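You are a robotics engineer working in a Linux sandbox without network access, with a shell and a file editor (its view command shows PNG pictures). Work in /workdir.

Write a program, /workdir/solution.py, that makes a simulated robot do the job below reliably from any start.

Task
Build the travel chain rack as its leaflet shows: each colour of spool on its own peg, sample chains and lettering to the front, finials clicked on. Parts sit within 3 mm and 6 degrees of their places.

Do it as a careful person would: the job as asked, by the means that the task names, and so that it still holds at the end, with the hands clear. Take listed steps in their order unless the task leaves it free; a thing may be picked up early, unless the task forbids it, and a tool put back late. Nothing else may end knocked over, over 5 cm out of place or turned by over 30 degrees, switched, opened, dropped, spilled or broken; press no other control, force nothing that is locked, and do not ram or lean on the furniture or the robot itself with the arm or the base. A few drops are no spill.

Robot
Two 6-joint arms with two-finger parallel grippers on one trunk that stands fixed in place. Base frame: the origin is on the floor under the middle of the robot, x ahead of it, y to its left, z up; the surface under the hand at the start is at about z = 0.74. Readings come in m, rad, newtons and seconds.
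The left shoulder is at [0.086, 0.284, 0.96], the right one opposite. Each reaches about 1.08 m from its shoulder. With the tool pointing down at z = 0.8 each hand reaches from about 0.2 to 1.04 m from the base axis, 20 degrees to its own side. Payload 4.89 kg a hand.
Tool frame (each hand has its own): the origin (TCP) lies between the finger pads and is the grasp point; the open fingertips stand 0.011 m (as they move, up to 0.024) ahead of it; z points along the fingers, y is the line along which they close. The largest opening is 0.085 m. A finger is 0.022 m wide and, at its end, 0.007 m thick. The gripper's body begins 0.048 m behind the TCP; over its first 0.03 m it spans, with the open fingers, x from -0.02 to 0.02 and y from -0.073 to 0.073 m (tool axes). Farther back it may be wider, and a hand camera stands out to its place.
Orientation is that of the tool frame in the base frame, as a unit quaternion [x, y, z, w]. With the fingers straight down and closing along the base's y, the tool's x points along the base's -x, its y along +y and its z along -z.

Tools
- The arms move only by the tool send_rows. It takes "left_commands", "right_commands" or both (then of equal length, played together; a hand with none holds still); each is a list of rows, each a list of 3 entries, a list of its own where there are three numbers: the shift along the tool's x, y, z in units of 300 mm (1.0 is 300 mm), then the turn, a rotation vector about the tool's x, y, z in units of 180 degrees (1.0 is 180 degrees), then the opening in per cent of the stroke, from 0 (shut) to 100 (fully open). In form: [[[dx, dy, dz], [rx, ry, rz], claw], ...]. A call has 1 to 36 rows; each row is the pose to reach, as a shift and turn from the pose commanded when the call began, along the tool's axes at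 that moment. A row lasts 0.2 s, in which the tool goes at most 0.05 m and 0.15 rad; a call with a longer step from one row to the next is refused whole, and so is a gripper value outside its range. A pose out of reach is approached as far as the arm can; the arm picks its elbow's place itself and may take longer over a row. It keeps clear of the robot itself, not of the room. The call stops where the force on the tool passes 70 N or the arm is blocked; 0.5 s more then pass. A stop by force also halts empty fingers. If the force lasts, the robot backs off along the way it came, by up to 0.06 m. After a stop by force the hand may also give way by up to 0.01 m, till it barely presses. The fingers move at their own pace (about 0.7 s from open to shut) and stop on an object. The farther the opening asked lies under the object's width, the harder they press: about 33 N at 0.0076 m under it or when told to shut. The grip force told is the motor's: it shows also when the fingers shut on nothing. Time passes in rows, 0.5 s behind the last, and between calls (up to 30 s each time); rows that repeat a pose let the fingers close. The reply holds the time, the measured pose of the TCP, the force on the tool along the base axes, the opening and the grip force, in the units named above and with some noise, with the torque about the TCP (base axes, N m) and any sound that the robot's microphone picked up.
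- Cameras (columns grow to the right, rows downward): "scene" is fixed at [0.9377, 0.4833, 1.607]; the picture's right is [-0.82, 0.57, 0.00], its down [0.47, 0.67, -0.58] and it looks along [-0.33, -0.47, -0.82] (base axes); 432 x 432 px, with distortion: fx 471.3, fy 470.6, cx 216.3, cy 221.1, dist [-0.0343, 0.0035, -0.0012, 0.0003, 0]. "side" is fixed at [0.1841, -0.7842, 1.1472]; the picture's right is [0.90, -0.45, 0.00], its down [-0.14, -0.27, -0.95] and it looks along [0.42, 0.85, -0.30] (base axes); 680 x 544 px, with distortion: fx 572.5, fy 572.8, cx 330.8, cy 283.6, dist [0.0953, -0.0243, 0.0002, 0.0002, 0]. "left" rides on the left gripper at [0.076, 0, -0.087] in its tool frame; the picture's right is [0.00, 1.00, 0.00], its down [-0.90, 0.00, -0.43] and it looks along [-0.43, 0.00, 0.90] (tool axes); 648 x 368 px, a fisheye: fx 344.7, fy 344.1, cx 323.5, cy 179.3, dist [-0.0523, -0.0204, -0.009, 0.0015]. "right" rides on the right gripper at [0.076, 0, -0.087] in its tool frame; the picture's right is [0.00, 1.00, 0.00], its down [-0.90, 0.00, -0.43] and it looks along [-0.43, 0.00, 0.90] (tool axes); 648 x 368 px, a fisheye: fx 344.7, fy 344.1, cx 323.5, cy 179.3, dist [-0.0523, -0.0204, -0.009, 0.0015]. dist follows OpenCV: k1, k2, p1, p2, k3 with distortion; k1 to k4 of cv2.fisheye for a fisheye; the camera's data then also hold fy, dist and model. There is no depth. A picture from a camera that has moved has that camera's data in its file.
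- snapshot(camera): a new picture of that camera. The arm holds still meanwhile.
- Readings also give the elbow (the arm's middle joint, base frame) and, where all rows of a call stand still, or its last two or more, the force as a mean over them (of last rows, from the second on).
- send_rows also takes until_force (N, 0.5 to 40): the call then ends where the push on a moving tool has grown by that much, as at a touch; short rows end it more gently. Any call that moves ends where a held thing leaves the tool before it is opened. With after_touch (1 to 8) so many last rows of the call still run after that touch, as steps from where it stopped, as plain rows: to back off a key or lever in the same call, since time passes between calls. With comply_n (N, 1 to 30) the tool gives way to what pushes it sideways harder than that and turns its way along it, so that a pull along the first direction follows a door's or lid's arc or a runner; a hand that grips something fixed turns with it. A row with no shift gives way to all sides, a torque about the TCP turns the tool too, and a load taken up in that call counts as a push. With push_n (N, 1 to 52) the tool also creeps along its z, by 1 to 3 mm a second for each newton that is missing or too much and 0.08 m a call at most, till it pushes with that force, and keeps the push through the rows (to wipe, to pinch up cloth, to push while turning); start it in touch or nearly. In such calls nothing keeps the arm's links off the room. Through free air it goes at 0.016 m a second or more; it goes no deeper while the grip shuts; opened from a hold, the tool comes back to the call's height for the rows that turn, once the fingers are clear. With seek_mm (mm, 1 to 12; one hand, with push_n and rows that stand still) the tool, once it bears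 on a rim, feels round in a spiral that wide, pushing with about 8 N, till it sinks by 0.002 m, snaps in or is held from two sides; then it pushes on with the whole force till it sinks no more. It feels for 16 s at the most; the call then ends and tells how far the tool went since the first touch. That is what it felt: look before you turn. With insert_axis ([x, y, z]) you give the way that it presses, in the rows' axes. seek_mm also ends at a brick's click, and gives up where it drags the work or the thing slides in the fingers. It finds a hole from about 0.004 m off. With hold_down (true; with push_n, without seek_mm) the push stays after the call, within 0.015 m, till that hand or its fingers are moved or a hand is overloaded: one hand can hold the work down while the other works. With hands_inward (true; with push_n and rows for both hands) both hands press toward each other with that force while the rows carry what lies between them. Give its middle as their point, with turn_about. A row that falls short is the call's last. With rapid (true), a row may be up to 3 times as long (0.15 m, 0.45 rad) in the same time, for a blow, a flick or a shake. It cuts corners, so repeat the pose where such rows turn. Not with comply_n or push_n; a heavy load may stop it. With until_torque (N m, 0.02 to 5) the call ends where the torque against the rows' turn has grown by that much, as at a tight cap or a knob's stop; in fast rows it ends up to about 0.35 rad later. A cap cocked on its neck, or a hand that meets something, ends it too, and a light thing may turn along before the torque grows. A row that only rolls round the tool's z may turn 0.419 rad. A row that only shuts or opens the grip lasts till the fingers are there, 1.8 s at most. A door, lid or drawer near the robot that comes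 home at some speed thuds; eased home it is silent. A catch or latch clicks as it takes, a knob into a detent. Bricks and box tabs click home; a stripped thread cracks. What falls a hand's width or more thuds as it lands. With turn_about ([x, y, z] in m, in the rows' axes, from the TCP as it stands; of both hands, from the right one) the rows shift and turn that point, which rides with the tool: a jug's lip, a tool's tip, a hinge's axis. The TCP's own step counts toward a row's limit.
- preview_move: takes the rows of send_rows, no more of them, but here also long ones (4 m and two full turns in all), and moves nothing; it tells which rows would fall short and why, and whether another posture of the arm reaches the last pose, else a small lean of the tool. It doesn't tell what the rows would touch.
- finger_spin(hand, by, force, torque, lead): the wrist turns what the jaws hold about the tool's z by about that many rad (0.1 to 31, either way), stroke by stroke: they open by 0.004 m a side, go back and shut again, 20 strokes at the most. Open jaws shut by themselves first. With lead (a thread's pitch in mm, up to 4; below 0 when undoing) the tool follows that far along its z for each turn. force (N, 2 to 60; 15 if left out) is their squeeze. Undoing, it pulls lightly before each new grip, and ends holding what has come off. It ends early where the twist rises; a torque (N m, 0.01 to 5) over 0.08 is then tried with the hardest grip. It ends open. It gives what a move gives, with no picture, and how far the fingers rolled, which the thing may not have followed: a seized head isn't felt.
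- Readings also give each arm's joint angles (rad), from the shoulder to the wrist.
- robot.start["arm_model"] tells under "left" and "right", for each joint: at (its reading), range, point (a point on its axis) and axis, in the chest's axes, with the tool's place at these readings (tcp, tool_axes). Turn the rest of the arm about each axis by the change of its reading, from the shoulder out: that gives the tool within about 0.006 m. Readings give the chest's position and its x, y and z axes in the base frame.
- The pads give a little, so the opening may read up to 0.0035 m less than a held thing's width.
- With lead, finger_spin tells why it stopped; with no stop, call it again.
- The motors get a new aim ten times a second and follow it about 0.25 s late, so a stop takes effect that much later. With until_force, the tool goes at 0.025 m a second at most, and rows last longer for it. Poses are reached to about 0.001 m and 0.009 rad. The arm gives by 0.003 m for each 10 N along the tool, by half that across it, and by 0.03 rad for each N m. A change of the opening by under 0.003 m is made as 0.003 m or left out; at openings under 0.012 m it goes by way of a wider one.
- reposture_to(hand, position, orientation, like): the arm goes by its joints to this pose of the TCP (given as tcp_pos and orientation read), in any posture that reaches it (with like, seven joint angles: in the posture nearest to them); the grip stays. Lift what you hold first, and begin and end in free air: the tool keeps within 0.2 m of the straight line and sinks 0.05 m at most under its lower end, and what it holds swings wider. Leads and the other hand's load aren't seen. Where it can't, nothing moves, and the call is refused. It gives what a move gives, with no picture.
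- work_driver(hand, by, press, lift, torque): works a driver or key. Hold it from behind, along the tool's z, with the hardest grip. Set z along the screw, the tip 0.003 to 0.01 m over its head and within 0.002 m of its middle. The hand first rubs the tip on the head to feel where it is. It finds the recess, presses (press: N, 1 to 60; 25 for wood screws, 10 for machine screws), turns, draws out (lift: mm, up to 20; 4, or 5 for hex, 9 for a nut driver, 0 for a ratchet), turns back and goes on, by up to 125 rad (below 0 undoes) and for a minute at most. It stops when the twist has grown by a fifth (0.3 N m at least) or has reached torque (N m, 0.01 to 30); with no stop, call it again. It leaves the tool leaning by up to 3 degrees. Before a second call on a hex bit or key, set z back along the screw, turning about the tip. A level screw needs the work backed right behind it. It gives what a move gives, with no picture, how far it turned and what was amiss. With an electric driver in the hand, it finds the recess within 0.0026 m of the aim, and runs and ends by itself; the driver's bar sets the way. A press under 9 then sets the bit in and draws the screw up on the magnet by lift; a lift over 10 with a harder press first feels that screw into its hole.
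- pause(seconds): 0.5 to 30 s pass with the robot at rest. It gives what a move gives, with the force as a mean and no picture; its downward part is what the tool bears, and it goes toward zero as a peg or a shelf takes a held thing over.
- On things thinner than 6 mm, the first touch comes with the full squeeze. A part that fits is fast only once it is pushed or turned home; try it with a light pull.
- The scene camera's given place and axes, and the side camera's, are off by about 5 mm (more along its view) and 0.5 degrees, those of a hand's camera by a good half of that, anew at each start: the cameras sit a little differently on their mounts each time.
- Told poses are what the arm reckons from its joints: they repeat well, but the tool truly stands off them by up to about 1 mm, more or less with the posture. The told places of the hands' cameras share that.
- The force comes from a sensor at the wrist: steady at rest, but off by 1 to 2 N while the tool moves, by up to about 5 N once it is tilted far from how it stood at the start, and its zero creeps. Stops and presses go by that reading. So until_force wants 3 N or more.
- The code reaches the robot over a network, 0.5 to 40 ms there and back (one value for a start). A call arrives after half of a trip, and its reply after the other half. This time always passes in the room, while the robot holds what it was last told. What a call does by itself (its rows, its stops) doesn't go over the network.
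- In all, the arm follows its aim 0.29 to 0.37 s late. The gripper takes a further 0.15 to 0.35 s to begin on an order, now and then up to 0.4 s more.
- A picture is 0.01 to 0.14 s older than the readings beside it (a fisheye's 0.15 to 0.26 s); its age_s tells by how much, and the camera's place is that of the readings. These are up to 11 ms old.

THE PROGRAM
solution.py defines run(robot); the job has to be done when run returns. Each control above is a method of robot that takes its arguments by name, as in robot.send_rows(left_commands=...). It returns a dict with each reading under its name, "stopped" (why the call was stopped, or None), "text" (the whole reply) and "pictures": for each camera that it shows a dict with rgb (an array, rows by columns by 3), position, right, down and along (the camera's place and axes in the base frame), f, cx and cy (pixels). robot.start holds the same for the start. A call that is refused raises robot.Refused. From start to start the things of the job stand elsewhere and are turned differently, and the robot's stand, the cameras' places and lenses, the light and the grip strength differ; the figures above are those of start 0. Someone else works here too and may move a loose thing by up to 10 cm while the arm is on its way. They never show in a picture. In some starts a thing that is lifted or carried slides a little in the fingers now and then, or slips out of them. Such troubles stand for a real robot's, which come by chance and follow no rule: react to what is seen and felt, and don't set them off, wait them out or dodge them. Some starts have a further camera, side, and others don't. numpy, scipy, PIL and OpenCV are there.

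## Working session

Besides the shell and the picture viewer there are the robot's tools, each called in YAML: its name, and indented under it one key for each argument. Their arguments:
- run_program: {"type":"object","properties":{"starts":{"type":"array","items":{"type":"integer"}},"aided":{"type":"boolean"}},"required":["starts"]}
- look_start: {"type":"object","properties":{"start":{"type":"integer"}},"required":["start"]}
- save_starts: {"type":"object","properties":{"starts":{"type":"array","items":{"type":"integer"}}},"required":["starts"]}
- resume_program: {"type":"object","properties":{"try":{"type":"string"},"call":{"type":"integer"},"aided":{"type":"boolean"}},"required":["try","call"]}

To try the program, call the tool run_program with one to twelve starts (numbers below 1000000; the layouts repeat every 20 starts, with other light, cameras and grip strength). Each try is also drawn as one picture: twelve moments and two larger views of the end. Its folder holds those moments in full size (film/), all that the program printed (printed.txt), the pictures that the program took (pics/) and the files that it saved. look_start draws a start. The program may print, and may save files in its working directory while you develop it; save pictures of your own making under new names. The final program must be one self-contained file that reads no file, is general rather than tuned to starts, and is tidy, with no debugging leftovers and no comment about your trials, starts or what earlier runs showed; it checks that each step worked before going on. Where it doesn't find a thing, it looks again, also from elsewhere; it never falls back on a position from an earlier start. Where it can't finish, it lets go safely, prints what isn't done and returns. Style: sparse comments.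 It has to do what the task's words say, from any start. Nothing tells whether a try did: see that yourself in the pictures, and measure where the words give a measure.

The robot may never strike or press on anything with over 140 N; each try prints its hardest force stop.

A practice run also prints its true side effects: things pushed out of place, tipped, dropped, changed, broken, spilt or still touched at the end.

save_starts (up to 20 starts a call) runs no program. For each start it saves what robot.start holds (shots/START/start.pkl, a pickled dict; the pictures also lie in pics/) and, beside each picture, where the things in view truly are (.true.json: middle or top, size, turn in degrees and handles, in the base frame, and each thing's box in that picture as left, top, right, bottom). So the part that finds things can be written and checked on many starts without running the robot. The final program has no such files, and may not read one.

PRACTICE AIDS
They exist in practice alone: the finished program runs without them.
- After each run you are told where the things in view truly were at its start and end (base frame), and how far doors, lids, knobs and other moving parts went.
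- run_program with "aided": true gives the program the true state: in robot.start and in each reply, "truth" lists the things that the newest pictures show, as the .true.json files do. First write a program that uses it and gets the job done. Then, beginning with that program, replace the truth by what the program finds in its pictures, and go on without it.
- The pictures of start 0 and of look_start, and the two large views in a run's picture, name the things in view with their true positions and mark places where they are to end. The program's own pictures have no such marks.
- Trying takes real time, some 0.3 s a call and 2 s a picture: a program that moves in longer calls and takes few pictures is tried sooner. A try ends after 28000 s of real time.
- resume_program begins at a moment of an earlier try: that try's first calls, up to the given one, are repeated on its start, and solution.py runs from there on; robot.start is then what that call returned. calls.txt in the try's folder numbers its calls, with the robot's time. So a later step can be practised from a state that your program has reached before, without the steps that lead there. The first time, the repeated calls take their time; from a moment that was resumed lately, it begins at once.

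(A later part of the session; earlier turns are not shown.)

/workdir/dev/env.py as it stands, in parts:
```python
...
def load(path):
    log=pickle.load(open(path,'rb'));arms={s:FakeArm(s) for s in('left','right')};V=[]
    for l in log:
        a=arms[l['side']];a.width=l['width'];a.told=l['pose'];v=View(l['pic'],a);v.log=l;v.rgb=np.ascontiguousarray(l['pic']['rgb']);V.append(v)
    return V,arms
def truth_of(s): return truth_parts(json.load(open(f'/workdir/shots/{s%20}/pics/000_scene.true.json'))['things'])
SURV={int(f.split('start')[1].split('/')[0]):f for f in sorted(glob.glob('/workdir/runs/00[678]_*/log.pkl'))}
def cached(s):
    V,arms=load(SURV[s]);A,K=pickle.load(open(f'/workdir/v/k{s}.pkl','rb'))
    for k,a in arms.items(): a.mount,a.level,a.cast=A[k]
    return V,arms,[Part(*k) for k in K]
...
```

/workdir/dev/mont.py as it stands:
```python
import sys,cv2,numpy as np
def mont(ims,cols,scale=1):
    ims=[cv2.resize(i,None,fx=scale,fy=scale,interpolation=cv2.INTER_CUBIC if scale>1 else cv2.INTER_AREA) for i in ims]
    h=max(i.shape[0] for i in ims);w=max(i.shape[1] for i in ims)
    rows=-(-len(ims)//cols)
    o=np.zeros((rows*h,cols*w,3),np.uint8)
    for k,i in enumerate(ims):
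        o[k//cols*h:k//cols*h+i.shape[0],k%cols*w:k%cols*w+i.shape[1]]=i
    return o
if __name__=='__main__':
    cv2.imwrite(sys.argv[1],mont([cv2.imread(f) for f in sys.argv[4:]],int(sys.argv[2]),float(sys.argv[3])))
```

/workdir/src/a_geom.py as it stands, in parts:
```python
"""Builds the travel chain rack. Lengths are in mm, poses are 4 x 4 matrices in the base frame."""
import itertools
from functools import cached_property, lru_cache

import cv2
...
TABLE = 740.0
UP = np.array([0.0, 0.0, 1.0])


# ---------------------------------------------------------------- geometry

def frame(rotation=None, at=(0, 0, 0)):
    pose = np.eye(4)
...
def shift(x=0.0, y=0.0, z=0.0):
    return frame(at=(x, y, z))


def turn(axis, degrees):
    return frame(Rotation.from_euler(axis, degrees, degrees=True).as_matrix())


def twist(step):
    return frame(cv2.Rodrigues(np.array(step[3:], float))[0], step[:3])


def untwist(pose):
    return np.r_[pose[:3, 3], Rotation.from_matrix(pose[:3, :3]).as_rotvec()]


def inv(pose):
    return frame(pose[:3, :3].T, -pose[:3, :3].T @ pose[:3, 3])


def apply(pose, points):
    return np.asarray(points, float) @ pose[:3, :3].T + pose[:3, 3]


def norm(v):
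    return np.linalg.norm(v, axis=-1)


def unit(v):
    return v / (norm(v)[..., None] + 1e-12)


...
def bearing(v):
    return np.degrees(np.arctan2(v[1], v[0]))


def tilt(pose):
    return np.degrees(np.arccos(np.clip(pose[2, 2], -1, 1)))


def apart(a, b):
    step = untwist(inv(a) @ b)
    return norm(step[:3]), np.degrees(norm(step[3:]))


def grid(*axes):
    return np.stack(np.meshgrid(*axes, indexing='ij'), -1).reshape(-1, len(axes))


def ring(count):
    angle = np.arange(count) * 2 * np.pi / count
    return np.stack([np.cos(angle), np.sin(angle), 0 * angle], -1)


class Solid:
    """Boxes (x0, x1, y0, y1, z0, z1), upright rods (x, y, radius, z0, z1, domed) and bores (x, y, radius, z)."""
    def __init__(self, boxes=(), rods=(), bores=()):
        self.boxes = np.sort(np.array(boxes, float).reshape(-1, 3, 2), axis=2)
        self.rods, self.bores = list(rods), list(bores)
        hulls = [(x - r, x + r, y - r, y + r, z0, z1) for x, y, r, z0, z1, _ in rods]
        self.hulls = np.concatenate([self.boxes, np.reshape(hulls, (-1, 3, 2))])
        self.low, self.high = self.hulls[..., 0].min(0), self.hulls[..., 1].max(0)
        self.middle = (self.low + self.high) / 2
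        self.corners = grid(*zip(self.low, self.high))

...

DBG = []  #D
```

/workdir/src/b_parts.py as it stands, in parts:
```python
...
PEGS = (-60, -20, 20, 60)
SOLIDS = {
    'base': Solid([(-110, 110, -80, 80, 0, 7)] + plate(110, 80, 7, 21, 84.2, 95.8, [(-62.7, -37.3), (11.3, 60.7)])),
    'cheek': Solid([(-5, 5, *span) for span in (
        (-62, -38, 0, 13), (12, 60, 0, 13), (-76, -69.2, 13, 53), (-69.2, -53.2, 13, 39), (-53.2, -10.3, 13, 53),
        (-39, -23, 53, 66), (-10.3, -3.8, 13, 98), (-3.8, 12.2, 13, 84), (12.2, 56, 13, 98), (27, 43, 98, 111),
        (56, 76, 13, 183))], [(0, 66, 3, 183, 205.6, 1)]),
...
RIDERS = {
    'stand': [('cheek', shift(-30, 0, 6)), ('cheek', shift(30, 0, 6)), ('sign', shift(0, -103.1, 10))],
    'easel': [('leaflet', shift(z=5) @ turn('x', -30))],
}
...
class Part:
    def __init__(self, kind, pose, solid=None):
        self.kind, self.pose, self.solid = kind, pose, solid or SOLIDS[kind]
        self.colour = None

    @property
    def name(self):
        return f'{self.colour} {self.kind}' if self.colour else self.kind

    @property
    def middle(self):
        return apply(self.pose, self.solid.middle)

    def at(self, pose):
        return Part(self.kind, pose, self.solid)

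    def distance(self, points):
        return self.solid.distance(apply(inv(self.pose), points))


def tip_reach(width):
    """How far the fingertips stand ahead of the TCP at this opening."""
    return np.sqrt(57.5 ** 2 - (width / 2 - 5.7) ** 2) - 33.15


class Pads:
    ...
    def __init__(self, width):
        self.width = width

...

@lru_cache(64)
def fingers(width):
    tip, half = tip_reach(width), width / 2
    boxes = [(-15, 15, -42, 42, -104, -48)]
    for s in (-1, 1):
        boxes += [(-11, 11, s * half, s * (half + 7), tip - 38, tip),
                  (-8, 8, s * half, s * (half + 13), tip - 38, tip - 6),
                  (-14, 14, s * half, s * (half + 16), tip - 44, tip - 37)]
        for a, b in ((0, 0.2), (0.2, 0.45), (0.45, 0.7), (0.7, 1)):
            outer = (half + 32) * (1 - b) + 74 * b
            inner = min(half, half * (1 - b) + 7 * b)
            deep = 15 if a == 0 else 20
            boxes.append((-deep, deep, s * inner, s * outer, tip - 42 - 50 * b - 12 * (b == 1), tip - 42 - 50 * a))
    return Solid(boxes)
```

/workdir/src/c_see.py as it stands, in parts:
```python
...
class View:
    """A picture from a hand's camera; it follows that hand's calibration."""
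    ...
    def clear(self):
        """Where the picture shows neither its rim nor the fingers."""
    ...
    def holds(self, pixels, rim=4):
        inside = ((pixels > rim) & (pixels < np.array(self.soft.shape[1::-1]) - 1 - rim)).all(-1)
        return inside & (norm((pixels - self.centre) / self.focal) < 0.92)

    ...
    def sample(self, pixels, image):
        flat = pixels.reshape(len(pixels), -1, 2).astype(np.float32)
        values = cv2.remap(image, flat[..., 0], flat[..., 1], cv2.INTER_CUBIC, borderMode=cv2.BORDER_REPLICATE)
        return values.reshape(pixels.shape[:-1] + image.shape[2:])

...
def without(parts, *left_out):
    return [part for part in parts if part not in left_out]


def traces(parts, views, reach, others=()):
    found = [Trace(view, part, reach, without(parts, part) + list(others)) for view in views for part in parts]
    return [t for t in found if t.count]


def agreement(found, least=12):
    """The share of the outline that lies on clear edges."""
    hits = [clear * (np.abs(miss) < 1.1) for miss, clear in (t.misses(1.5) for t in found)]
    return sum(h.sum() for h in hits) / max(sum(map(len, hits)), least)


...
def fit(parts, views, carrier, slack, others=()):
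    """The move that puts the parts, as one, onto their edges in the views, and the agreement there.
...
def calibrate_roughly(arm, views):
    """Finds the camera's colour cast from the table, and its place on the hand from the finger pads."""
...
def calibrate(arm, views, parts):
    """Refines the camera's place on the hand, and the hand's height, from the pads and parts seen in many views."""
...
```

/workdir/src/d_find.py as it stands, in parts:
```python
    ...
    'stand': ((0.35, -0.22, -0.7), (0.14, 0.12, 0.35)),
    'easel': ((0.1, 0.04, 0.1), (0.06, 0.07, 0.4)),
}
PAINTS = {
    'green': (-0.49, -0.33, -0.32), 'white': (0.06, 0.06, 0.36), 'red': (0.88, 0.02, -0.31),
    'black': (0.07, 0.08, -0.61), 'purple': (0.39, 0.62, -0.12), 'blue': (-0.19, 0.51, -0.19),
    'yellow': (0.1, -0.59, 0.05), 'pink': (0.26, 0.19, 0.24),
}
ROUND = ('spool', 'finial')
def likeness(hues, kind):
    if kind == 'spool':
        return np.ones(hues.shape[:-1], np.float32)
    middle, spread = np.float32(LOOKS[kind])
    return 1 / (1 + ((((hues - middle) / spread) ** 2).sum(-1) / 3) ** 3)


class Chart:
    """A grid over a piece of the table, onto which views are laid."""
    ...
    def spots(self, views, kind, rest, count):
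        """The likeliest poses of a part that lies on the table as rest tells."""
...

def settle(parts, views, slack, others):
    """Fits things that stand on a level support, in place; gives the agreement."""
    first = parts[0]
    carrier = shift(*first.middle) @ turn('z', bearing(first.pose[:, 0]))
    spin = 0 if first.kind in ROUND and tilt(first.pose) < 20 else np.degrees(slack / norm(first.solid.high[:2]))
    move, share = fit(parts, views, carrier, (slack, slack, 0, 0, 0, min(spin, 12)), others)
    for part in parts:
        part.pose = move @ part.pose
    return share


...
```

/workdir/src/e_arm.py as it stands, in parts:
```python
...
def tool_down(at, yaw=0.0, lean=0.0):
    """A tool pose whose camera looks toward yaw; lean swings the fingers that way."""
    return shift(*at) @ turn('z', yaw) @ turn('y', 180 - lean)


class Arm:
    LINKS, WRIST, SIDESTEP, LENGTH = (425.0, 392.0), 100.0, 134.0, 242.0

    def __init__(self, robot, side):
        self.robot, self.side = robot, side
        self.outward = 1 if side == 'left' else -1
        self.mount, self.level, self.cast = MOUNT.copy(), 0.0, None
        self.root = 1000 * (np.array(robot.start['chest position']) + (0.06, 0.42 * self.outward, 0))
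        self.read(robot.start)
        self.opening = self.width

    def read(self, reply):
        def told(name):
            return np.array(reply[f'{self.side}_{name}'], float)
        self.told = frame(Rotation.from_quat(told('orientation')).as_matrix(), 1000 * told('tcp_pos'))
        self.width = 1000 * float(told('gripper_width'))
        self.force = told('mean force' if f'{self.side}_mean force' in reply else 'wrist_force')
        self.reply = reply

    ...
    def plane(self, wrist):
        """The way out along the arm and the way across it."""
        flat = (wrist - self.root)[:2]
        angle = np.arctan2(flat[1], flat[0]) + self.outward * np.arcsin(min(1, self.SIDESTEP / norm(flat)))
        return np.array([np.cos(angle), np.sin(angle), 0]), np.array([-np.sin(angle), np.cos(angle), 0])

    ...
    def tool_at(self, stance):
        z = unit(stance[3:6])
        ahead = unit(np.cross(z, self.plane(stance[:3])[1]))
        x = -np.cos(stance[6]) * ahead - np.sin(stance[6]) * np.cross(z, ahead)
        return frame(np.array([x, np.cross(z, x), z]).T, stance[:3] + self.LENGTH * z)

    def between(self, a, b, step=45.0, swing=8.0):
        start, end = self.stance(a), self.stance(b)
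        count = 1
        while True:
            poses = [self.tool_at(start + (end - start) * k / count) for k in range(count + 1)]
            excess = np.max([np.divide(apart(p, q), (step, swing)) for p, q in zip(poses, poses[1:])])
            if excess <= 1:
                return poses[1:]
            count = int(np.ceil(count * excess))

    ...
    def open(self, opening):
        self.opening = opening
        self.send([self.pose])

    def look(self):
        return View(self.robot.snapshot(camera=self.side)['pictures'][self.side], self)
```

View /workdir/v/a.png

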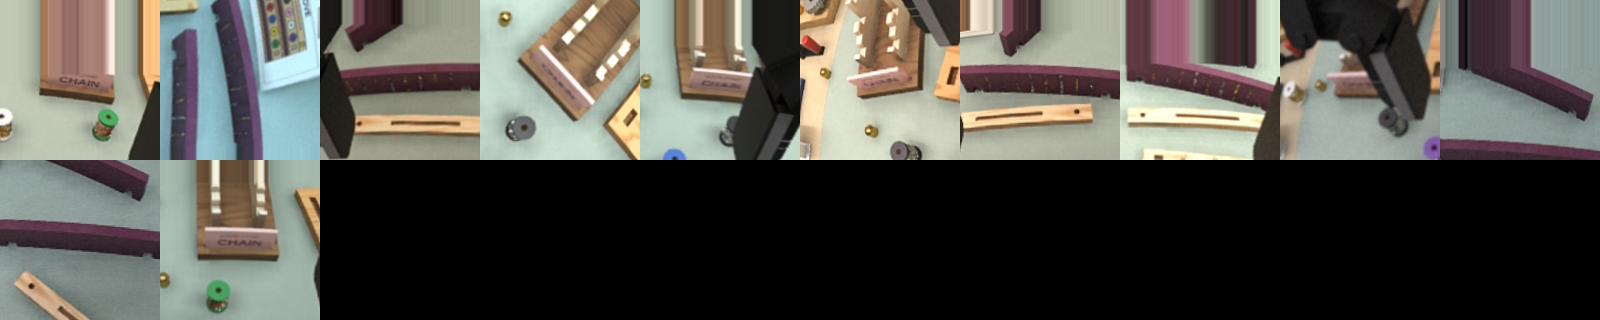

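```bash
cd /workdir && export OMP_NUM_THREADS=1 && python - <<'E'
p='src/d_find.py';s=open(p).read()
s=s[:s.index("def settle(")]
s=s.replace("""    'easel': ((0.1, 0.04, 0.1), (0.06, 0.07, 0.4)),
""","""    'easel': ((0.1, 0.04, 0.1), (0.06, 0.07, 0.4)),
    'table': ((0.01, -0.005, -0.1), (0.04, 0.035, 0.3)),
""")
s+='''def settle(parts, views, slack, others, rise=0.0):
    """Fits things that stand on a level support, in place; gives the agreement."""
    first = parts[0]
    carrier = shift(*first.middle) @ turn('z', bearing(first.pose[:, 0]))
    spin = 0 if first.kind in ROUND and tilt(first.pose) < 20 else np.degrees(slack / first.solid.radius)
    move, share = fit(parts, views, carrier, (slack, slack, rise, 0, 0, min(spin, 12)), others)
    for part in parts:
        part.pose = move @ part.pose
    return share


def overlaps(part, others):
    core = apply(part.pose, part.solid.core)
    return any((other.distance(core) < 0).mean() > 0.04 for other in others)


def hues_at(points, views, others):
    return np.concatenate([view.hues(points, others) for view in views])


def paint_misfits(part, views, others):
    """How unlike each paint the ends of a spool look."""
    ends = np.concatenate([ring(12) * 8.5 + (0, 0, z) for z in (-1, 44)])
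    hues = hues_at(apply(part.pose, ends), views, [part, *others])
    if not len(hues):
        return np.full(len(PAINTS), 0.3)
    return np.percentile(norm((hues[:, None] - list(PAINTS.values())) * (1, 1, 0.4)), 65, axis=0)


def resembles(part, views, others):
    """From 0 to 1: whether the part has its colour and, if small, stands on plain ground."""
    others = without(others, part)
    if part.kind == 'spool':
        misfits = paint_misfits(part, views, others)
        misfit = misfits[list(PAINTS).index(part.colour)] if part.colour else misfits.min()
        share = np.clip(2 - (2 * misfit - misfits.min()) / 0.35, 0, 1)
    else:
        hues = hues_at(apply(part.pose, part.solid.core), views, others)
        share = min(1, 2 * likeness(hues, part.kind).mean()) if len(hues) else 0.0
    if part.kind in ROUND:
        around = hues_at(ring(16) * (part.solid.radius + 3) + (*part.middle[:2], TABLE), views, [part, *others])
        if len(around):
            share *= min(1, 1.4 * (norm((around - np.median(around, 0)) * (1, 1, 0.7)) < 0.3).mean())
    return share


def find(sample, count, views, known, chart, rests=(np.eye(4),), riders=()):
    """Up to count parts like the sample, best first, each in a list with what rides on it."""
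    found = []
    for rest in rests:
        for pose in chart.spots(views, sample.kind, rest, 2 * count + 8):
            for flip in (0, 180) if riders else (0,):
                about = shift(*sample.solid.middle)
                part = sample.at(pose @ about @ turn('z', flip) @ inv(about))
                group = [part] + [Part(rider, part.pose @ seat) for rider, seat in riders]
                if not overlaps(part, known) and resembles(part, views, known + group) > 0.3:
                    share = settle(group, views, 20 if part.kind == 'easel' else 5, known)
                    seen = len({t.view for t in traces([part], views, 1, known)})
                    share *= resembles(part, views, known + group) * min(1, (seen + 2) / (min(len(views), 3) + 2))
                    found.append((share, group))
    kept = []
    for share, group in sorted(found, key=lambda f: -f[0]):
        if share > 0.4 and len(kept) < count and not overlaps(group[0], sum(kept, [])):
            group[0].merit = share
            kept.append(group)
    DBG.append([(round(float(s), 2), g in kept, g[0]) for s, g in sorted(found, key=lambda f: -f[0]) if g in kept or not overlaps(g[0], sum(kept, []))])  #D
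    return kept


def front_evidence(part, views, others):
    """Above zero where the part's front is where its pose has it, below zero where it is opposite."""
    others, votes = without(others, part), 0.0
    for view in views:
        def seen(*axes):
            points = apply(part.pose, grid(*axes))
            hues = view.hues(points, others)
            return hues if len(hues) > 0.45 * len(points) else None

        eye = apply(inv(part.pose), view.eye) - part.solid.middle
        side, square = np.sign(eye[1]), abs(eye[1]) / norm(eye)
        weight = (square > 0.25) * square * (350 / norm(eye)) ** 2
        if part.kind == 'base':
            wood, slot = (seen((-90, 90), s * np.arange(18, 31, 3), [21]) for s in (-1, 1))
            if wood is not None and slot is not None:
                votes += np.median(wood[:, 2]) - np.median(slot[:, 2])
        elif part.kind == 'bar':
            gaps, chains = (seen(np.arange(x, 71, 20), [side * 8], np.arange(18, 43, 3)) for x in (-60, -70))
            if gaps is not None and chains is not None:
                DBG.append((side, weight, gaps[:, :2].mean() - chains[:, :2].mean()))  #D
                votes -= side * weight * np.clip((gaps[:, :2].mean() - chains[:, :2].mean()) / 0.045 - 1, -1, 1)
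        elif part.kind == 'sign':
            face = seen(np.arange(-36, 37, 1.5), [side * 2.5], np.arange(16, 41, 3))
            if face is not None:
                votes -= side * weight * np.clip(np.ptp(np.percentile(face[:, 2], (5, 95))) / 0.1 - 2.4, -1, 1)
    return votes


'''
open(p,'w').write(s)
p='src/a_geom.py';s=open(p).read()
s=s.replace("        self.middle = (self.low + self.high) / 2\n","        self.middle, self.radius = (self.low + self.high) / 2, norm(self.high - self.low) / 2\n")
open(p,'w').write(s)
p='src/b_parts.py';s=open(p).read()
s=s.replace("""    def __init__(self, kind, pose, solid=None):
        self.kind, self.pose, self.solid = kind, pose, solid or SOLIDS[kind]
        self.colour = None
""","""    def __init__(self, kind, pose=None, solid=None, colour=None):
        self.kind, self.pose, self.solid, self.colour = kind, pose, solid or SOLIDS[kind], colour
        self.seat = self.merit = None
        self.front_known = kind not in ('base', 'bar', 'sign')
""").replace("return Part(self.kind, pose, self.solid)","return Part(self.kind, pose, self.solid, self.colour)")
s=s.rstrip()+'''


@lru_cache(64)
def hand_points(width):
    """Points all over the fingers, the gripper's body and its camera."""
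    boxes = [(-57, -30, -18, 18, -122, -83), (58, 100, -15, 15, -118, -82), (30, 80, -9, 9, -150, -100)]
    points = Solid([*fingers(width).boxes.reshape(-1, 6), *boxes], [(0, 0, 39, -200, -102, 0)]).skin
    cells = np.where(points[:, 2:] > -45, points / 2.5, points / 7).round()
    order = np.argsort(-norm(points[:, :2]) - points[:, 2])
    return points[order][np.unique(cells[order], axis=0, return_index=True)[1]]


'''
open(p,'w').write(s)
E
cat > dev/det5.py <<'E'
from env import *
print(len(hand_points(40)))
ch=[]
for s in list(SURV)[int(sys.argv[1])::2]:
    V,arms,K=cached(s);T=truth_of(s)
    sp=sum(find(Part('spool'),8,V,K,Chart()),[]);a=DBG[-1]
    M=np.array([paint_misfits(p,V,K+sp) for p in sp]);i,j=linear_sum_assignment(M)
    ok=[min(T,key=lambda t:norm(t.middle-sp[x].middle)).colour==list(PAINTS)[y] for x,y in zip(i,j)]
    K+=sp;find(Part('finial'),2,V,K,Chart());b=DBG[-1]
    ev=[]
    for p in K:
        if p.kind in('bar','base'):
            t=min(T,key=lambda t:norm(t.middle-p.middle))
            if t.pose[:3,0]@p.pose[:3,0]<0: p.pose=p.pose@turn('z',180)
        if p.kind in('bar','base','sign'): DBG.clear();ev.append(front_evidence(p,V,K));ch+=DBG
    print(s,all(ok),(M.argmin(1)==j).all(),M[i,j].max().round(2),[d[0] for d in a[6:10]],[d[0] for d in b[:4]],np.array(ev))
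ch=np.array(ch);ch=ch[ch[:,1]>.1]
for sg in(-1,1): print(np.percentile(ch[ch[:,0]==sg,2],[0,10,50,90,100]))
E
python dev/det5.py 0 > v/o1.txt & python dev/det5.py 1 > v/o2.txt; wait; cat v/o1.txt v/o2.txt
```

```text
2765
13 True True 0.16 [0.81, 0.78, 0.46, 0.45] [0.94, 0.93, 0.49, 0.39] [8.75 0.33 0.36 0.39]
16 True True 0.14 [0.93, 0.87, 0.53, 0.42] [0.99, 0.8, 0.66, 0.57] [7.41 1.06 0.73 0.93]
4 True True 0.13 [0.71, 0.7, 0.51, 0.33] [0.83, 0.75, 0.65, 0.56] [6.1  0.81 0.57 0.64]
10 True True 0.21 [0.8, 0.76, 0.59, 0.46] [0.97, 0.95, 0.59, 0.53] [7.35 0.59 0.87 0.39]
17 True True 0.21 [0.72, 0.65, 0.45, 0.38] [0.92, 0.92, 0.56, 0.5] [8.54 0.41 0.15 0.24]
3 True True 0.19 [0.66, 0.65, 0.47, 0.42] [0.79, 0.7, 0.61, 0.52] [7.79 0.65 1.04 0.48]
5 True True 0.15 [0.91, 0.87, 0.45, 0.45] [0.98, 0.96, 0.51, 0.5] [11.41  0.6   0.49  3.42]
[-0.01  0.04  0.1   0.13  0.16]
[-0.01 -0.    0.    0.01  0.01]
2765
15 True True 0.13 [0.94, 0.93, 0.39, 0.37] [0.98, 0.8, 0.6, 0.54] [10.13  0.87  0.49  4.22]
2 True True 0.17 [0.72, 0.63, 0.48, 0.47] [0.93, 0.83, 0.59, 0.47] [9.73 0.61 0.22 0.49]
9 True True 0.17 [0.94, 0.89, 0.6, 0.47] [1.0, 0.99, 0.53, 0.47] [7.52 0.86 0.67 0.34]
12 True True 0.34 [0.61, 0.59, 0.53, 0.47] [0.93, 0.78, 0.68, 0.64] [5.19 0.83 0.5  0.65]
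18 True True 0.24 [0.71, 0.65, 0.45, 0.37] [0.84, 0.61, 0.58, 0.47] [10.77  0.57  0.42  0.73]
1 True True 0.32 [0.92, 0.9, 0.47, 0.45] [0.99, 0.94, 0.54, 0.43] [6.52 0.37 4.59 0.69]
[0.02 0.06 0.1  0.25 0.36]
[-0. -0.  0.  0.  0.]
```

```bash
cd /workdir && export OMP_NUM_THREADS=1 && sed -i 's|chains\[:, :2\].mean()) / 0.045|chains[:, :2].mean()) / 0.025|' src/d_find.py && python - <<'E'
p='src/e_arm.py';s=open(p).read()
a=s.index("    def between(")
s=s[:a]+'''    def joints(self, tool):
        """The wrist centre, the joint before it, the forearm's end and the elbow."""
        stance = self.stance(tool)
        across = self.plane(stance[:3])[1]
        knuckle = stance[:3] - self.WRIST * unit(np.cross(stance[3:6], across))
        span = knuckle + self.outward * self.SIDESTEP * across - self.root
        along = (self.LINKS[0] ** 2 - self.LINKS[1] ** 2 + span @ span) / (2 * norm(span))
        rise = np.sqrt(max(self.LINKS[0] ** 2 - along ** 2, 0))
        return stance[:3], knuckle, self.root + span, self.root + along * unit(span) + rise * np.cross(unit(span), across)

    def stretch(self, tool):
        return norm(self.joints(tool)[2] - self.root)

    def drawn_in(self, tool):
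        """The pose, brought toward the shoulder as far as the arm's reach asks."""
        for _ in range(6):
            excess = self.stretch(tool) - self.REACH
            if excess > 0:
                tool = shift(*(-excess * unit((self.stance(tool)[:3] - self.root) * (1, 1, 0)))) @ tool
        return tool

    def spine(self, tool):
        """Points along the middle of the wrist and the forearm."""
        joints = self.joints(tool)
        return np.concatenate([np.linspace(a, b, 8) for a, b in zip(joints, joints[1:])])

    def between(self, a, b, step=45.0, swing=8.0):
        start, end = self.stance(a), self.stance(b)
        count = 1
        while True:
            poses = [self.tool_at(start + (end - start) * k / count) for k in range(count + 1)]
            excess = np.max([np.divide(apart(p, q), (step, swing)) for p, q in zip(poses, poses[1:])])
            if excess <= 1:
                return poses[1:]
            count = int(np.ceil(count * excess))

    def send(self, poses, **options):
        """Plays the poses as rows; tells whether all of them ran."""
        origin, claw = self.pose, float(np.clip(self.opening / self.STROKE * 100, 0, 100))
        for first in range(0, len(poses), 36):
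            batch = poses[first:first + 36]
            steps = [untwist(inv(origin) @ pose) for pose in batch]
            rows = [[(s[:3] / 300).tolist(), (s[3:] / np.pi).tolist(), claw] for s in steps]
            self.read(self.robot.send_rows(**{f'{self.side}_commands': rows}, **options))
            log_move(self, batch, options)  #D
            if self.reply['stopped']:
                return False
            origin = batch[-1]
        return True

    def go(self, *stops, step=45.0, rest=0, **options):
        stops = [self.pose, *stops]
        poses = [pose for a, b in zip(stops, stops[1:]) for pose in self.between(a, b, step)]
        return self.send(poses + stops[-1:] * rest, **options)

    def home_in(self, goal, points):
        """Corrects the tool's pose till the points, given in its frame, are where the goal has them."""
        for _ in range(4):
            if norm((apply(goal, points) - apply(self.pose, points)) * (1, 1, 0.5)).max() < 0.4:
                return
            self.go(goal, rest=1)

    def grip(self, opening):
        self.opening = opening
        self.send([self.pose])

    def look(self):
        """A picture; the arm has to have been at rest for a moment, since pictures come late."""
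        reply = self.robot.snapshot(camera=self.side)
        log_view(self, reply)  #D
        return View(reply['pictures'][self.side], self)


'''
s=s.replace("    LINKS, WRIST, SIDESTEP, LENGTH = (425.0, 392.0), 100.0, 134.0, 242.0\n","    LINKS, WRIST, SIDESTEP, LENGTH = (425.0, 392.0), 100.0, 134.0, 242.0\n    REACH, GIRTH, STROKE = 803.0, 58.0, 85.3\n")
s=s.replace("        self.width = 1000 * float(told('gripper_width'))","        self.width = round(1000 * float(told('gripper_width')), 1)")
open(p,'w').write(s)
E
cat > src/f_plan.py <<'E'
# ---------------------------------------------------------------- planning

# kind: width, the part's axis that the fingers close along, places for the pads 11 mm behind their tips
SITES = {
    'cheek': (10, 0, grid([0], (-25, -15, -5, 10, 25, 40), (45, 65, 75, 88))),
    'shelf': (34, 1, grid((-40, -20, 0, 20, 40), [0], (12.8, 15.3, 17))),
    'rail': (24, 1, grid((-40, -20, 0, 20, 40), [0], (13.3, 15.8, 17.5))),
    'bar': (14, 1, grid((-40, 0, 40), [0], (42, 48, 51, 54))),
    'spool': (27, 1, grid([0], [0], (28, 35, 41))),
    'finial': (16, 1, grid([0], [0], (14, 16.3, 17.8))),
    'sign': (5, 1, grid((-15, 0, 15), [0], (38, 45))),
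}
LEANS = (0, -10, 10, -20, 20, -30, 30, -45, 45)
EASE = 7.0
Grasp = namedtuple('Grasp', 'cost tool width')
Transfer = namedtuple('Transfer', 'cost arm grasp start goal opening drop')


def twins(kind):
    """Turns that leave a part as it was."""
    angles = range(0, 360, 15) if kind in ROUND else (0, 180) if kind in ('shelf', 'rail') else (0,)
    return [turn('z', angle) for angle in angles]


@lru_cache(None)
def grasps(kind):
    """Poses of the tool in the part's frame, the soundest first."""
    solid, (width, axis, sites) = SOLIDS[kind], SITES[kind]
    tip, weight = tip_reach(width), solid.core.mean(0)
    pad = grid([0] if kind in ROUND else np.linspace(-10, 10, 7), [width / 2 - 1.5], tip - np.arange(0.5, 24))
    found = []
    for site, flip, lean in itertools.product(sites, (0,) if kind in ROUND else (0, 180), LEANS):
        tool = tool_down(site, flip + 90 * (axis == 0), lean) @ shift(z=11 - tip)
        touch = (solid.distance(apply(tool, pad)) < 0).mean()
        cost = abs(lean) / 20 + 0.8 * (1 - touch) + (norm((site - weight)[:2]) / 50) ** 2
        if solid.high[0] > 100:
            # with one end under the camera, a slide along the part shows
            cost += (1.5 if kind == 'bar' else 0.3) * max(0, 1 - site @ tool[:3, 0] / 30)
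        if touch > 0.25:
            found.append(Grasp(cost, tool, width))
    return sorted(found, key=lambda grasp: grasp.cost)


def clearance(points, parts, enough):
    least, low, high = enough, points.min(0), points.max(0)
    for part in parts:
        a, b = part.bounds + ((-max(least, 0),), (max(least, 0),))
        if (a < high).all() and (b > low).all():
            near = points[((points > a) & (points < b)).all(1)]
            if len(near):
                least = min(least, part.distance(near).min())
    return least


def room(arm, tool, points, parts, enough=25.0):
    """How far the arm, and the points that ride on its tool, stay from the parts."""
    return min(clearance(apply(tool, points), parts, enough),
               clearance(arm.spine(tool), parts, enough + arm.GIRTH) - arm.GIRTH)


def strain(arm, tool):
    """The cost of a posture."""
    stance, stretch = arm.stance(tool), arm.stretch(shift(z=45) @ tool)
    roll = abs(np.degrees(stance[6]))
    if max(stretch, arm.stretch(tool)) > arm.REACH or stretch < 260 or roll > 168 or stance[5] > -0.55:
        return np.inf
    return max(0, stretch - 760) / 80 + 0.3 * (roll / 168) ** 2


def crowding(arm, tool, opening, parts):
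    """The cost of how near the hand comes to things, at the pose and above it."""
    points = hand_points(opening)
    if apply(tool, points)[:, 2].min() < TABLE + 0.5 or arm.spine(tool)[:, 2].min() < TABLE + arm.GIRTH + 8:
        return np.inf
    least = 10.0
    for lift in (0, 20, 45):
        least = room(arm, shift(z=lift) @ tool, points, parts, least)
        if least < 0.3:
            return np.inf
    return 1.5 * (1 - least / 10) ** 3


def best_stop(arm, grasp, poses, openings, drops, parts, limit):
    """The cheapest of the part's poses for this grasp, with the opening and the height to let go from."""
    best = (limit, None, None, None)
    options = [(strain(arm, pose @ grasp.tool), pose) for pose in poses]
    for cost, pose in sorted(options, key=lambda option: option[0]):
        for (k, opening), drop in itertools.product(enumerate(openings), drops):
            total = cost + 0.1 * k + 0.06 * drop
            if total < best[0]:
                total += crowding(arm, shift(z=drop) @ pose @ grasp.tool, grasp.width + opening, parts)
                if total < best[0]:
                    best = (total, pose, grasp.width + opening, drop)
    return best


def plan_transfer(arms, part, goals, parts, limit=9.0):
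    """The best way to take the part to one of the goals in one go; arms come with a cost each."""
    best, others = None, without(parts, part)
    starts = [part.pose @ twin for twin in twins(part.kind)] if part.kind in ROUND else [part.pose]
    for grasp, (arm, cost) in itertools.product(grasps(part.kind), arms):
        cost += grasp.cost
        tools = [[strain(arm, pose @ grasp.tool) for pose in poses] for poses in (starts, goals)] if cost < limit else []
        if cost + sum(map(min, tools)) >= limit:
            continue
        if part.solid.distance(apply(grasp.tool, hand_points(grasp.width + 12))).min() < 5:
            continue
        drops = (0, 3, 6, 9) if part.kind == 'bar' else (0,)
        placing, goal, _, drop = best_stop(arm, grasp, goals, (EASE,), drops, others, limit - cost - min(tools[0]))
        if goal is not None:
            taking, start, opening, _ = best_stop(arm, grasp, starts, (22, 14, 8), (0,), others, limit - cost - placing)
            if start is not None:
                best = Transfer(cost + placing + taking, arm, grasp, start, goal, opening, drop)
                limit = best.cost - 0.03
    return best


def lift_needed(arm, tool, points, parts, margin):
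    for lift in range(0, 450, 10):
        if room(arm, arm.drawn_in(shift(z=lift) @ tool), points, parts, margin) >= margin:
            return lift
    raise Trouble('there is no way past the things on the table')


def route(arm, goal, points, parts):
    """Poses that lead straight up, over whatever is in the way, and straight down to the goal."""
    stops = [arm.pose] + arm.between(arm.pose, goal, 35, 7.5)
    heights = []
    for k, stop in enumerate(stops):
        floor = max(0, TABLE + 25 - apply(stop, points)[:, 2].min())
        margin = min(30, 14 + 8 * min(k, len(stops) - 1 - k))
        heights.append(stop[2, 3] + floor + lift_needed(arm, shift(z=floor) @ stop, points, parts, margin))
    heights = ndimage.maximum_filter1d(heights, 3)
    heights = np.minimum(np.maximum.accumulate(heights), np.maximum.accumulate(heights[::-1])[::-1])
    raised = [shift(z=height - stop[2, 3]) @ stop for height, stop in zip(heights, stops)]
    path = arm.between(stops[0], raised[0], 35) + raised[1:] + arm.between(raised[-1], goal, 35)
    return [arm.drawn_in(pose) for pose in path]


E
cat > src/g_job.py <<'E'
# ---------------------------------------------------------------- the job

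# entry is how far above its seat a part first meets what it sits on
Step = namedtuple('Step', 'kind colour seat support entry')
STEPS = [
    *(Step('cheek', None, (x, 0, 8), 'base', 13) for x in (90, -90)),
    *(Step('shelf', None, seat, 'cheek', 13) for seat in ((0, 35, 106), (0, -31, 61))),
    *(Step('spool', c, (x, 35, 116), 'shelf', 26.3) for x, c in zip(PEGS, ('black', 'pink', 'white', 'purple'))),
    *(Step('spool', c, (x, -31, 71), 'shelf', 26.3) for x, c in zip(PEGS, ('red', 'blue', 'yellow', 'green'))),
    *(Step('bar', None, seat, 'cheek', 28) for seat in ((0, 4.2, 78), (0, -61.2, 33))),
    Step('rail', None, (0, 66, 191), 'cheek', 22.6),
    *(Step('finial', None, (x, 66, 205), 'cheek', 8.6) for x in (-90, 90)),
    Step('sign', None, (0, 66, 196), 'rail', 9),
]
# x, y, z, yaw and lean of the tool
LOOKOUTS = {
    'left': [(680, 380, 1070, -90, 0), (690, 300, 1070, 0, -5), (600, 230, 1060, 50, -5), (480, 280, 1050, 0, -15)],
    'right': [(700, -200, 1060, 90, 0), (650, -60, 1060, 0, -10), (480, -30, 1050, 0, -15), (430, -270, 1050, 0, -15),
              (600, -330, 1050, 0, -15), (790, -330, 1070, 0, 0), (760, -220, 1070, -90, -10)],
}


class Job:
    def __init__(self, robot):
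        self.arms = [Arm(robot, side) for side in ('left', 'right')]
        self.arm = self.arms[1]
        self.parts = []
        self.load = self.in_hand = None

    def of_kind(self, kind):
        return [part for part in self.parts if part.kind == kind]

    @property
    def rack(self):
        return [part for part in self.parts if part.seat is not None]

    # ---- moving

    def body(self):
        """Points on the hand and on what it holds."""
        points = hand_points(round(max(self.arm.width, self.arm.opening)))
        return np.r_[points, apply(self.in_hand, self.load.solid.skin)] if self.load else points

    def above(self, tool, least=0):
        tool = shift(z=least) @ tool
        return shift(z=lift_needed(self.arm, tool, self.body(), without(self.parts, self.load), 15)) @ tool

    def travel(self, goal, rest=3):
        if not self.arm.go(*route(self.arm, goal, self.body(), without(self.parts, self.load)), rest=rest):
            raise Trouble(f"the arm was stopped: {self.arm.reply['stopped']}")

    def park(self):
        self.travel(tool_down((330, 620 * self.arm.outward, 1100)), 0)

    def use(self, arm):
        if arm is not self.arm:
            self.park()
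            self.arm = arm

    # ---- looking

    def survey(self):
        views = []
        for arm in self.arms:
            arm.opening = arm.STROKE
            arm.go(shift(z=max(0, 1060 - arm.pose[2, 3])) @ arm.pose)
            for x, y, z, yaw, lean in LOOKOUTS[arm.side]:
                arm.go(tool_down((x, y, z), yaw, lean), rest=3)
                views.append(arm.look())
            calibrate_roughly(arm, [view for view in views if view.arm is arm])
            if arm is not self.arm:
                arm.go(tool_down((330, 620 * arm.outward, 1100)))
        for kind, count in (('base', 1), ('stand', 1), ('easel', 2), ('bar', 2), ('shelf', 2), ('rail', 1)):
            self.parts += sum(find(Part(kind), count, views, self.parts, Chart(), riders=RIDERS.get(kind, ())), [])
        spools = sum(find(Part('spool'), 8, views, self.parts, Chart()), [])
        self.parts += spools
        for arm in self.arms:
            calibrate(arm, [view for view in views if view.arm is arm], self.parts)
        for k, paint in zip(*linear_sum_assignment([paint_misfits(spool, views, self.parts) for spool in spools])):
            spools[k].colour = list(PAINTS)[paint]
        middle = self.of_kind('stand')[0].middle[:2]
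        self.parts += sum(find(Part('finial'), 2, views, self.parts, Chart(middle - 240, middle + 240)), [])
        for part in self.parts:
            if part.kind not in ('easel', 'leaflet'):
                settle([part], views, 2, self.parts)
                self.face(part, views)
            log('found', part.name, part.middle, bearing(part.pose[:, 0]), part.merit, part.front_known)  #D
        self.of_kind('base')[0].seat = np.zeros(3)

    def face(self, part, views):
        if not part.front_known:
            evidence = front_evidence(part, views, self.parts)
            part.front_known = abs(evidence) > 0.12
            if evidence < 0:
                part.pose = part.pose @ turn('z', 180)

    def relocate(self, part):
        """Looks for a part, or the whole rack, that is no longer where it was."""
        group = self.rack if part.seat is not None else [part]
        part, views = group[0], []
        riders = [(rider.kind, inv(part.pose) @ rider.pose) for rider in group[1:]]
        spot = part.middle[:2]
        for yaw in (0, -50, 50):
            heading = bearing(spot - self.arm.root[:2]) + yaw
            self.travel(self.above(self.arm.drawn_in(tool_down((*spot, TABLE + 280), heading, -10))))
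            views.append(self.arm.look())
        found = find(part, 1, views, without(self.parts, *group), Chart(spot - 300, spot + 300), riders=riders)
        if not found:
            raise Trouble(f'the {part.name} is not to be seen')
        move = found[0][0].pose @ inv(part.pose)
        log('relocated', part.name, part.middle, found[0][0].middle, found[0][0].merit)  #D
        for member in group:
            member.pose = move @ member.pose
        part.front_known = bool(riders) or found[0][0].front_known
        self.face(part, views)

    def confirm(self, parts, view, slack, rise=0.0):
        """Fits the parts in the view, if they are still about where they were."""
        poses = [part.pose for part in parts]
        share = settle(parts, [view], slack, self.parts, rise)
        like = resembles(parts[0], [view], self.parts) if parts[0].seat is None else 1
        log('confirm', parts[0].name, len(parts), share, like, untwist(inv(poses[0]) @ parts[0].pose) * DEG)  #D
        log_parts(self.parts)  #D
        if share * like > 0.35:
            return True
        for part, pose in zip(parts, poses):
            part.pose = pose
        return False

    def check_load(self, view):
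        """Finds how the part sits in the fingers."""
        part = self.load
        part.pose = view.tool @ self.in_hand
        pads = view.tool @ shift(z=tip_reach(view.width) - 8)
        move, share = fit([part], [view], pads, (4, 0.3, 1.5, 0.3, 1.5, 0.5))
        log('in hand', share, untwist(inv(pads) @ move @ pads) * DEG, view.width)  #D
        part.pose = move @ part.pose
        self.in_hand = inv(view.tool) @ part.pose

    # ---- taking and placing

    def supports(self, step):
        parts = [part for part in self.rack if part.kind == step.support]
        ranges = [norm(part.seat - step.seat) for part in parts]
        return [part for part, far in zip(parts, ranges) if far < min(ranges) + 1]

    def seat_of(self, step):
        supports = sorted(self.supports(step), key=lambda part: part.seat[0])
        if len(supports) == 1:
            return supports[0].pose @ shift(*(step.seat - supports[0].seat))
        left, right = (apply(part.pose, (step.seat - part.seat) * (0, 1, 1)) for part in supports)
        return shift(*(left + right) / 2) @ turn('z', bearing(right - left))

    def take(self, part, transfer):
        arm, grasp = transfer.arm, transfer.grasp
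        self.use(arm)
        part.pose = transfer.start
        arm.opening = max(transfer.opening, 45)
        self.travel(self.above(part.pose @ grasp.tool, 45))
        if not self.confirm([part], arm.look(), 5):
            self.relocate(part)
            raise Trouble(f'the {part.name} had been moved')
        tool = part.pose @ grasp.tool
        if transfer.opening < 45:
            arm.grip(transfer.opening)
        if not arm.go(shift(z=(arm.pose - tool)[2, 3] - 5) @ tool, tool, until_force=6):
            arm.go(shift(z=40) @ arm.pose)
            raise Trouble(f'the fingers met something above the {part.name}')
        arm.home_in(tool, ring(4) * 20)
        arm.grip(0)
        if abs(arm.width - grasp.width) > 4:
            arm.grip(transfer.opening)
            arm.go(shift(z=40) @ arm.pose)
            raise Trouble(f'the fingers missed the {part.name}')
        off = untwist(inv(arm.pose) @ tool) * (1, 0, 1, 0, 1, 0)
        self.load, self.in_hand = part, twist(off) @ inv(grasp.tool)
        arm.go(shift(z=22) @ tool, step=12)

    def let_go(self, width):
        self.load.pose = self.arm.pose @ self.in_hand
        self.arm.grip(width + EASE)
        self.load = None
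        self.arm.go(shift(z=30) @ self.arm.pose, step=15)

    def aim(self, step, twin):
        """Looks at the load and the rack; gives the tool's pose with the load on its seat."""
        view = self.arm.look()
        self.check_load(view)
        if not self.confirm(self.rack, view, 5, 1.5):
            return None
        for support in self.supports(step):
            self.confirm([support], view, 1)
        return self.seat_of(step) @ twin @ inv(self.in_hand)

    def insert(self, step, transfer, twin):
        arm, part = self.arm, self.load
        for _ in range(3):
            self.travel(self.above(self.seat_of(step) @ twin @ inv(self.in_hand), step.entry + 25))
            tool = self.aim(step, twin)
            if tool is not None:
                break
            self.relocate(self.rack[0])
        else:
            raise Trouble('the rack is not where it was seen')
        ends = apply(self.in_hand, part.solid.corners[::2])
        arm.go(shift(z=(arm.pose - tool)[2, 3] - 5) @ tool, shift(z=step.entry + 5) @ tool, rest=3, until_force=5)
        tool = self.aim(step, twin)
        if tool is None:
            raise Trouble('the rack is not where it was seen')
        for nudge in np.r_[[(0, 0, 0)], ring(4) * 1.2, ring(8) * 2.2]:
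            aimed = shift(*self.rack[0].pose[:3, :3] @ nudge) @ tool
            arm.home_in(shift(z=step.entry + 3) @ aimed, ends)
            log('before', inv(self.seat_of(step))[:3, :3] @ (arm.pose - aimed)[:3, 3], untwist(inv(aimed) @ arm.pose)[3:] * 57)  #D
            arm.go(shift(z=transfer.drop or -1.5) @ aimed, step=1.5, until_force=4)
            short = (arm.pose - tool)[2, 3]
            log('inserted', nudge, short, inv(self.seat_of(step))[:3, :3] @ (arm.pose - aimed)[:3, 3], inv(self.seat_of(step))[:3, :3] @ arm.force)  #D
            if short < (step.entry - 4 if step.kind == 'finial' else transfer.drop + 3):
                break
            arm.go(shift(z=step.entry + 5 - short) @ arm.pose, step=10)
        else:
            raise Trouble(f'the {part.name} does not go onto its seat')
        if step.kind == 'finial':
            arm.go(shift(z=-14) @ arm.pose, step=0.8, until_force=25)
            log('pressed', (arm.pose - tool)[2, 3], arm.force, arm.reply['text'])  #D
            arm.go(shift(z=0.3 * arm.force[2]) @ arm.pose, step=3)
        self.let_go(transfer.grasp.width)
        part.pose, part.seat = self.seat_of(step), np.array(step.seat, float)
        self.travel(self.above(tool, 70))
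        self.confirm([part], arm.look(), 1.5)

    def install(self, step):
        arms = [(arm, 0.25 * (arm is not self.arm)) for arm in self.arms]
        goals = [self.seat_of(step) @ twin for twin in twins(step.kind)]
        loose = [part for part in self.of_kind(step.kind) if part.seat is None and part.colour == step.colour]
        plans = [(plan_transfer(arms, part, goals, self.parts), part) for part in loose]
        plans = [plan for plan in plans if plan[0]]
        if not plans:
            raise Trouble('there is no way to take and place it')
        transfer, part = min(plans, key=lambda plan: plan[0].cost)
        log('== plan', part.name, describe(transfer))  #D
        twin = inv(self.seat_of(step)) @ transfer.goal
        self.take(part, transfer)
        self.insert(step, transfer, twin)


def run(robot):
    job = Job(robot)
    job.survey()
    for step in STEPS:
        for _ in range(3):
            try:
                job.install(step)
                break
            except Trouble as trouble:
                print(f'{step.kind}: {trouble}')
                log('TROUBLE', trouble)  #D
                if job.load:
                    job.arm.look()
                    return
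        else:
            return
E
python - <<'E'
p='src/a_geom.py';s=open(p).read()
s=s.replace("import itertools\n","import itertools\nfrom collections import namedtuple\n")
s=s.replace("""UP = np.array([0.0, 0.0, 1.0])
""","""UP = np.array([0.0, 0.0, 1.0])


class Trouble(Exception):
    pass
""").replace("DBG = []  #D\n","")
open(p,'w').write(s)
p='src/b_parts.py';s=open(p).read()
s=s.replace("""    def at(self, pose):""","""    @property
    def bounds(self):
        corners = apply(self.pose, self.solid.corners)
        return np.array([corners.min(0), corners.max(0)])

    def at(self, pose):""")
open(p,'w').write(s)
E
cat > src/y_debug.py <<'E'
DBG = []
DEG = np.array([1, 1, 1, 57.3, 57.3, 57.3])
LOG = dict(text=[], views=[], calls=0, clock=0)
def fmt(a):
    if isinstance(a, np.ndarray): return '[' + ' '.join(f'{x:.1f}' if abs(x) >= 1 else f'{x:.2f}' for x in a.ravel()) + ']'
    if isinstance(a, (float, np.floating)): return f'{a:.2f}'
    return str(a)
def log(*a):
    LOG['text'].append(f"{LOG['clock']:.0f}s v{len(LOG['views'])-1} " + ' '.join(map(fmt, a)))
def log_move(arm, batch, options):
    r = arm.reply; LOG['calls'] += 1; LOG['clock'] = r.get('clock', 0)
    extra = {k: v for k, v in r.items() if not k.startswith(('left_', 'right_', 'chest')) and k not in ('text', 'pictures', 'clock', 'truth', 'taken') and v}
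    log('   move', LOG['calls'], arm.side[0], len(batch), arm.pose[:3, 3], 'err', (arm.pose - batch[-1])[:3, 3], 'F', arm.force, 'w', arm.width, options or '', extra or '')
def log_view(arm, reply):
    LOG['calls'] += 1
    pic = dict(reply['pictures'][arm.side]); pic['rgb'] = cv2.imencode('.png', np.asarray(pic['rgb']))[1]
    truth = reply.get('truth')
    LOG['views'].append(dict(tag='', pic=pic, pose=arm.told, width=arm.width, side=arm.side, cal=(arm.mount, arm.level, arm.cast), truth=truth, call=LOG['calls']))
def log_parts(parts):
    if LOG['views']: LOG['views'][-1]['parts'] = [(p.kind, p.pose, p.colour, p.seat) for p in parts if p.kind in SOLIDS]
def describe(t):
    a, b = t.start @ t.grasp.tool, t.goal @ t.grasp.tool
    site = apply(t.grasp.tool, (0, 0, tip_reach(t.grasp.width) - 11))
    return f"{t.arm.side} cost {t.cost:.2f} site {fmt(site)} lean {180-tilt(a):.0f}/{180-tilt(b):.0f} open {t.opening} drop {t.drop} roll {np.degrees(t.arm.stance(a)[6]):.0f}/{np.degrees(t.arm.stance(b)[6]):.0f} stretch {t.arm.stretch(a):.0f}/{t.arm.stretch(b):.0f}"
_run = run
def run(robot):
    import pickle, time
    t0 = time.time()
    try:
        _run(robot)
    finally:
        log('real', time.time() - t0, 'cpu', time.process_time())
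        open('log.txt', 'w').write('\n'.join(LOG['text']) + '\n')
        pickle.dump(LOG['views'], open('log.pkl', 'wb'))
E
cat > dev/plan1.py <<'E'
from env import *
# dry planning of the whole job from the cached surveys
class Rob: pass
for s in map(int,sys.argv[1:]):
    V,arms,K=cached(s);T=truth_of(s)
    r=Rob();r.start=pickle.load(open(f'shots/{s}/start.pkl','rb'));job=Job(r)
    job.parts=T+[k for k in K if k.kind in('stand','sign','easel','leaflet')]
    m=job.of_kind('stand')[0].middle[:2];job.parts+=sum(find(Part('finial'),2,V,job.parts,Chart(m-240,m+240)),[])
    job.parts[0].seat=np.zeros(3);out=[];t0=time.time()
    for step in STEPS:
        A=[(a,.25*(a is not job.arm)) for a in job.arms];goals=[job.seat_of(step)@t for t in twins(step.kind)]
        P=[(plan_transfer(A,p,goals,job.parts),p) for p in job.of_kind(step.kind) if p.seat is None and p.colour==step.colour]
        t,p=min(P,key=lambda x:x[0].cost if x[0] else 99)
        if t: job.arm=t.arm
        if len(sys.argv)==2 or not t or t.cost>2.5: print(s,p.name,describe(t) if t else None)
        p.pose,p.seat=job.seat_of(step),np.array(step.seat,float)
    print(s,'time',round(time.time()-t0))
E
python dev/plan1.py 5; python dev/plan1.py 1 2 3 4 9 10 > v/o1.txt & python dev/plan1.py 12 13 15 16 17 18 > v/o2.txt; wait; cat v/o1.txt v/o2.txt
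```

```text
5 cheek left cost 1.00 site [0.00 10.0 75.0] lean 10/10 open 32 drop 0 roll -3/-40 stretch 592/725
5 cheek left cost 0.58 site [0.00 10.0 65.0] lean 10/10 open 32 drop 0 roll -8/-29 stretch 608/596
5 shelf left cost 0.85 site [-20.0 0.00 12.8] lean 0/0 open 56 drop 0 roll 39/59 stretch 740/704
5 shelf None
5 black spool left cost 0.07 site [0.00 0.00 28.0] lean 0/0 open 49 drop 0 roll -6/-58 stretch 408/685
5 pink spool left cost 0.04 site [0.00 0.00 28.0] lean 0/0 open 49 drop 0 roll 5/29 stretch 603/710
5 white spool left cost 0.04 site [0.00 0.00 28.0] lean 0/0 open 49 drop 0 roll -4/27 stretch 382/737
5 purple spool left cost 0.23 site [0.00 0.00 28.0] lean 0/0 open 49 drop 0 roll 5/24 stretch 436/764
5 red spool left cost 0.08 site [0.00 0.00 28.0] lean 0/0 open 49 drop 0 roll -5/-31 stretch 485/625
5 blue spool left cost 1.26 site [0.00 0.00 35.0] lean 0/0 open 49 drop 0 roll -4/11 stretch 342/653
5 yellow spool left cost 1.26 site [0.00 0.00 35.0] lean 0/0 open 49 drop 0 roll -4/9 stretch 538/681
5 green spool left cost 0.74 site [0.00 0.00 28.0] lean 0/0 open 49 drop 0 roll -2/-83 stretch 444/709
5 bar right cost 3.01 site [-40.0 0.00 54.0] lean 0/0 open 36 drop 3 roll -95/104 stretch 604/724
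5 bar None
5 rail right cost 1.26 site [-20.0 0.00 13.3] lean 0/0 open 46 drop 0 roll -97/-81 stretch 501/780
5 finial left cost 0.62 site [0.00 0.00 16.3] lean 0/0 open 38 drop 0 roll 4/5 stretch 457/716
5 finial left cost 1.39 site [0.00 0.00 17.8] lean 10/10 open 38 drop 0 roll 6/9 stretch 546/780
5 sign left cost 0.52 site [0.00 0.00 38.0] lean 0/0 open 27 drop 0 roll 84/59 stretch 531/773
5 time 19
1 shelf None
1 bar right cost 2.64 site [-40.0 0.00 54.0] lean 0/0 open 36 drop 3 roll 90/21 stretch 666/616
1 bar None
1 time 19
2 cheek None
2 shelf None
2 bar right cost 2.93 site [-40.0 0.00 54.0] lean 0/0 open 36 drop 3 roll 96/-58 stretch 665/680
2 bar None
2 time 14
3 shelf None
3 bar right cost 2.84 site [-40.0 0.00 54.0] lean 0/0 open 36 drop 3 roll -64/5 stretch 691/654
3 bar None
3 time 15
4 shelf None
4 bar right cost 2.78 site [40.0 0.00 54.0] lean 0/0 open 36 drop 3 roll -95/-76 stretch 665/729
4 bar None
4 time 18
9 shelf None
9 bar right cost 2.75 site [40.0 0.00 54.0] lean 0/0 open 36 drop 3 roll -88/-62 stretch 646/708
9 bar None
9 time 15
10 shelf None
10 bar left cost 2.63 site [-40.0 0.00 54.0] lean 0/0 open 36 drop 3 roll 57/69 stretch 739/550
10 bar None
10 time 21
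12 shelf None
12 bar right cost 2.95 site [40.0 0.00 54.0] lean 0/0 open 36 drop 3 roll -73/40 stretch 613/712
12 bar None
12 time 18
13 shelf None
13 bar right cost 2.68 site [-40.0 0.00 54.0] lean 0/0 open 36 drop 3 roll -0/111 stretch 701/683
13 bar None
13 time 16
15 shelf None
15 bar right cost 2.74 site [-40.0 0.00 54.0] lean 0/0 open 36 drop 3 roll 79/109 stretch 669/736
15 bar None
15 finial left cost 3.56 site [0.00 0.00 17.8] lean 45/45 open 38 drop 0 roll -3/3 stretch 597/755
15 time 17
16 cheek None
16 shelf None
16 bar right cost 2.96 site [-40.0 0.00 54.0] lean 0/0 open 36 drop 3 roll 97/-76 stretch 695/713
16 bar None
16 time 15
17 shelf None
17 bar right cost 2.76 site [40.0 0.00 54.0] lean 0/0 open 36 drop 3 roll -88/-68 stretch 526/569
17 bar None
17 time 20
18 shelf None
18 bar right cost 2.99 site [40.0 0.00 54.0] lean 0/0 open 36 drop 3 roll -78/-65 stretch 583/656
18 bar None
18 time 19
```

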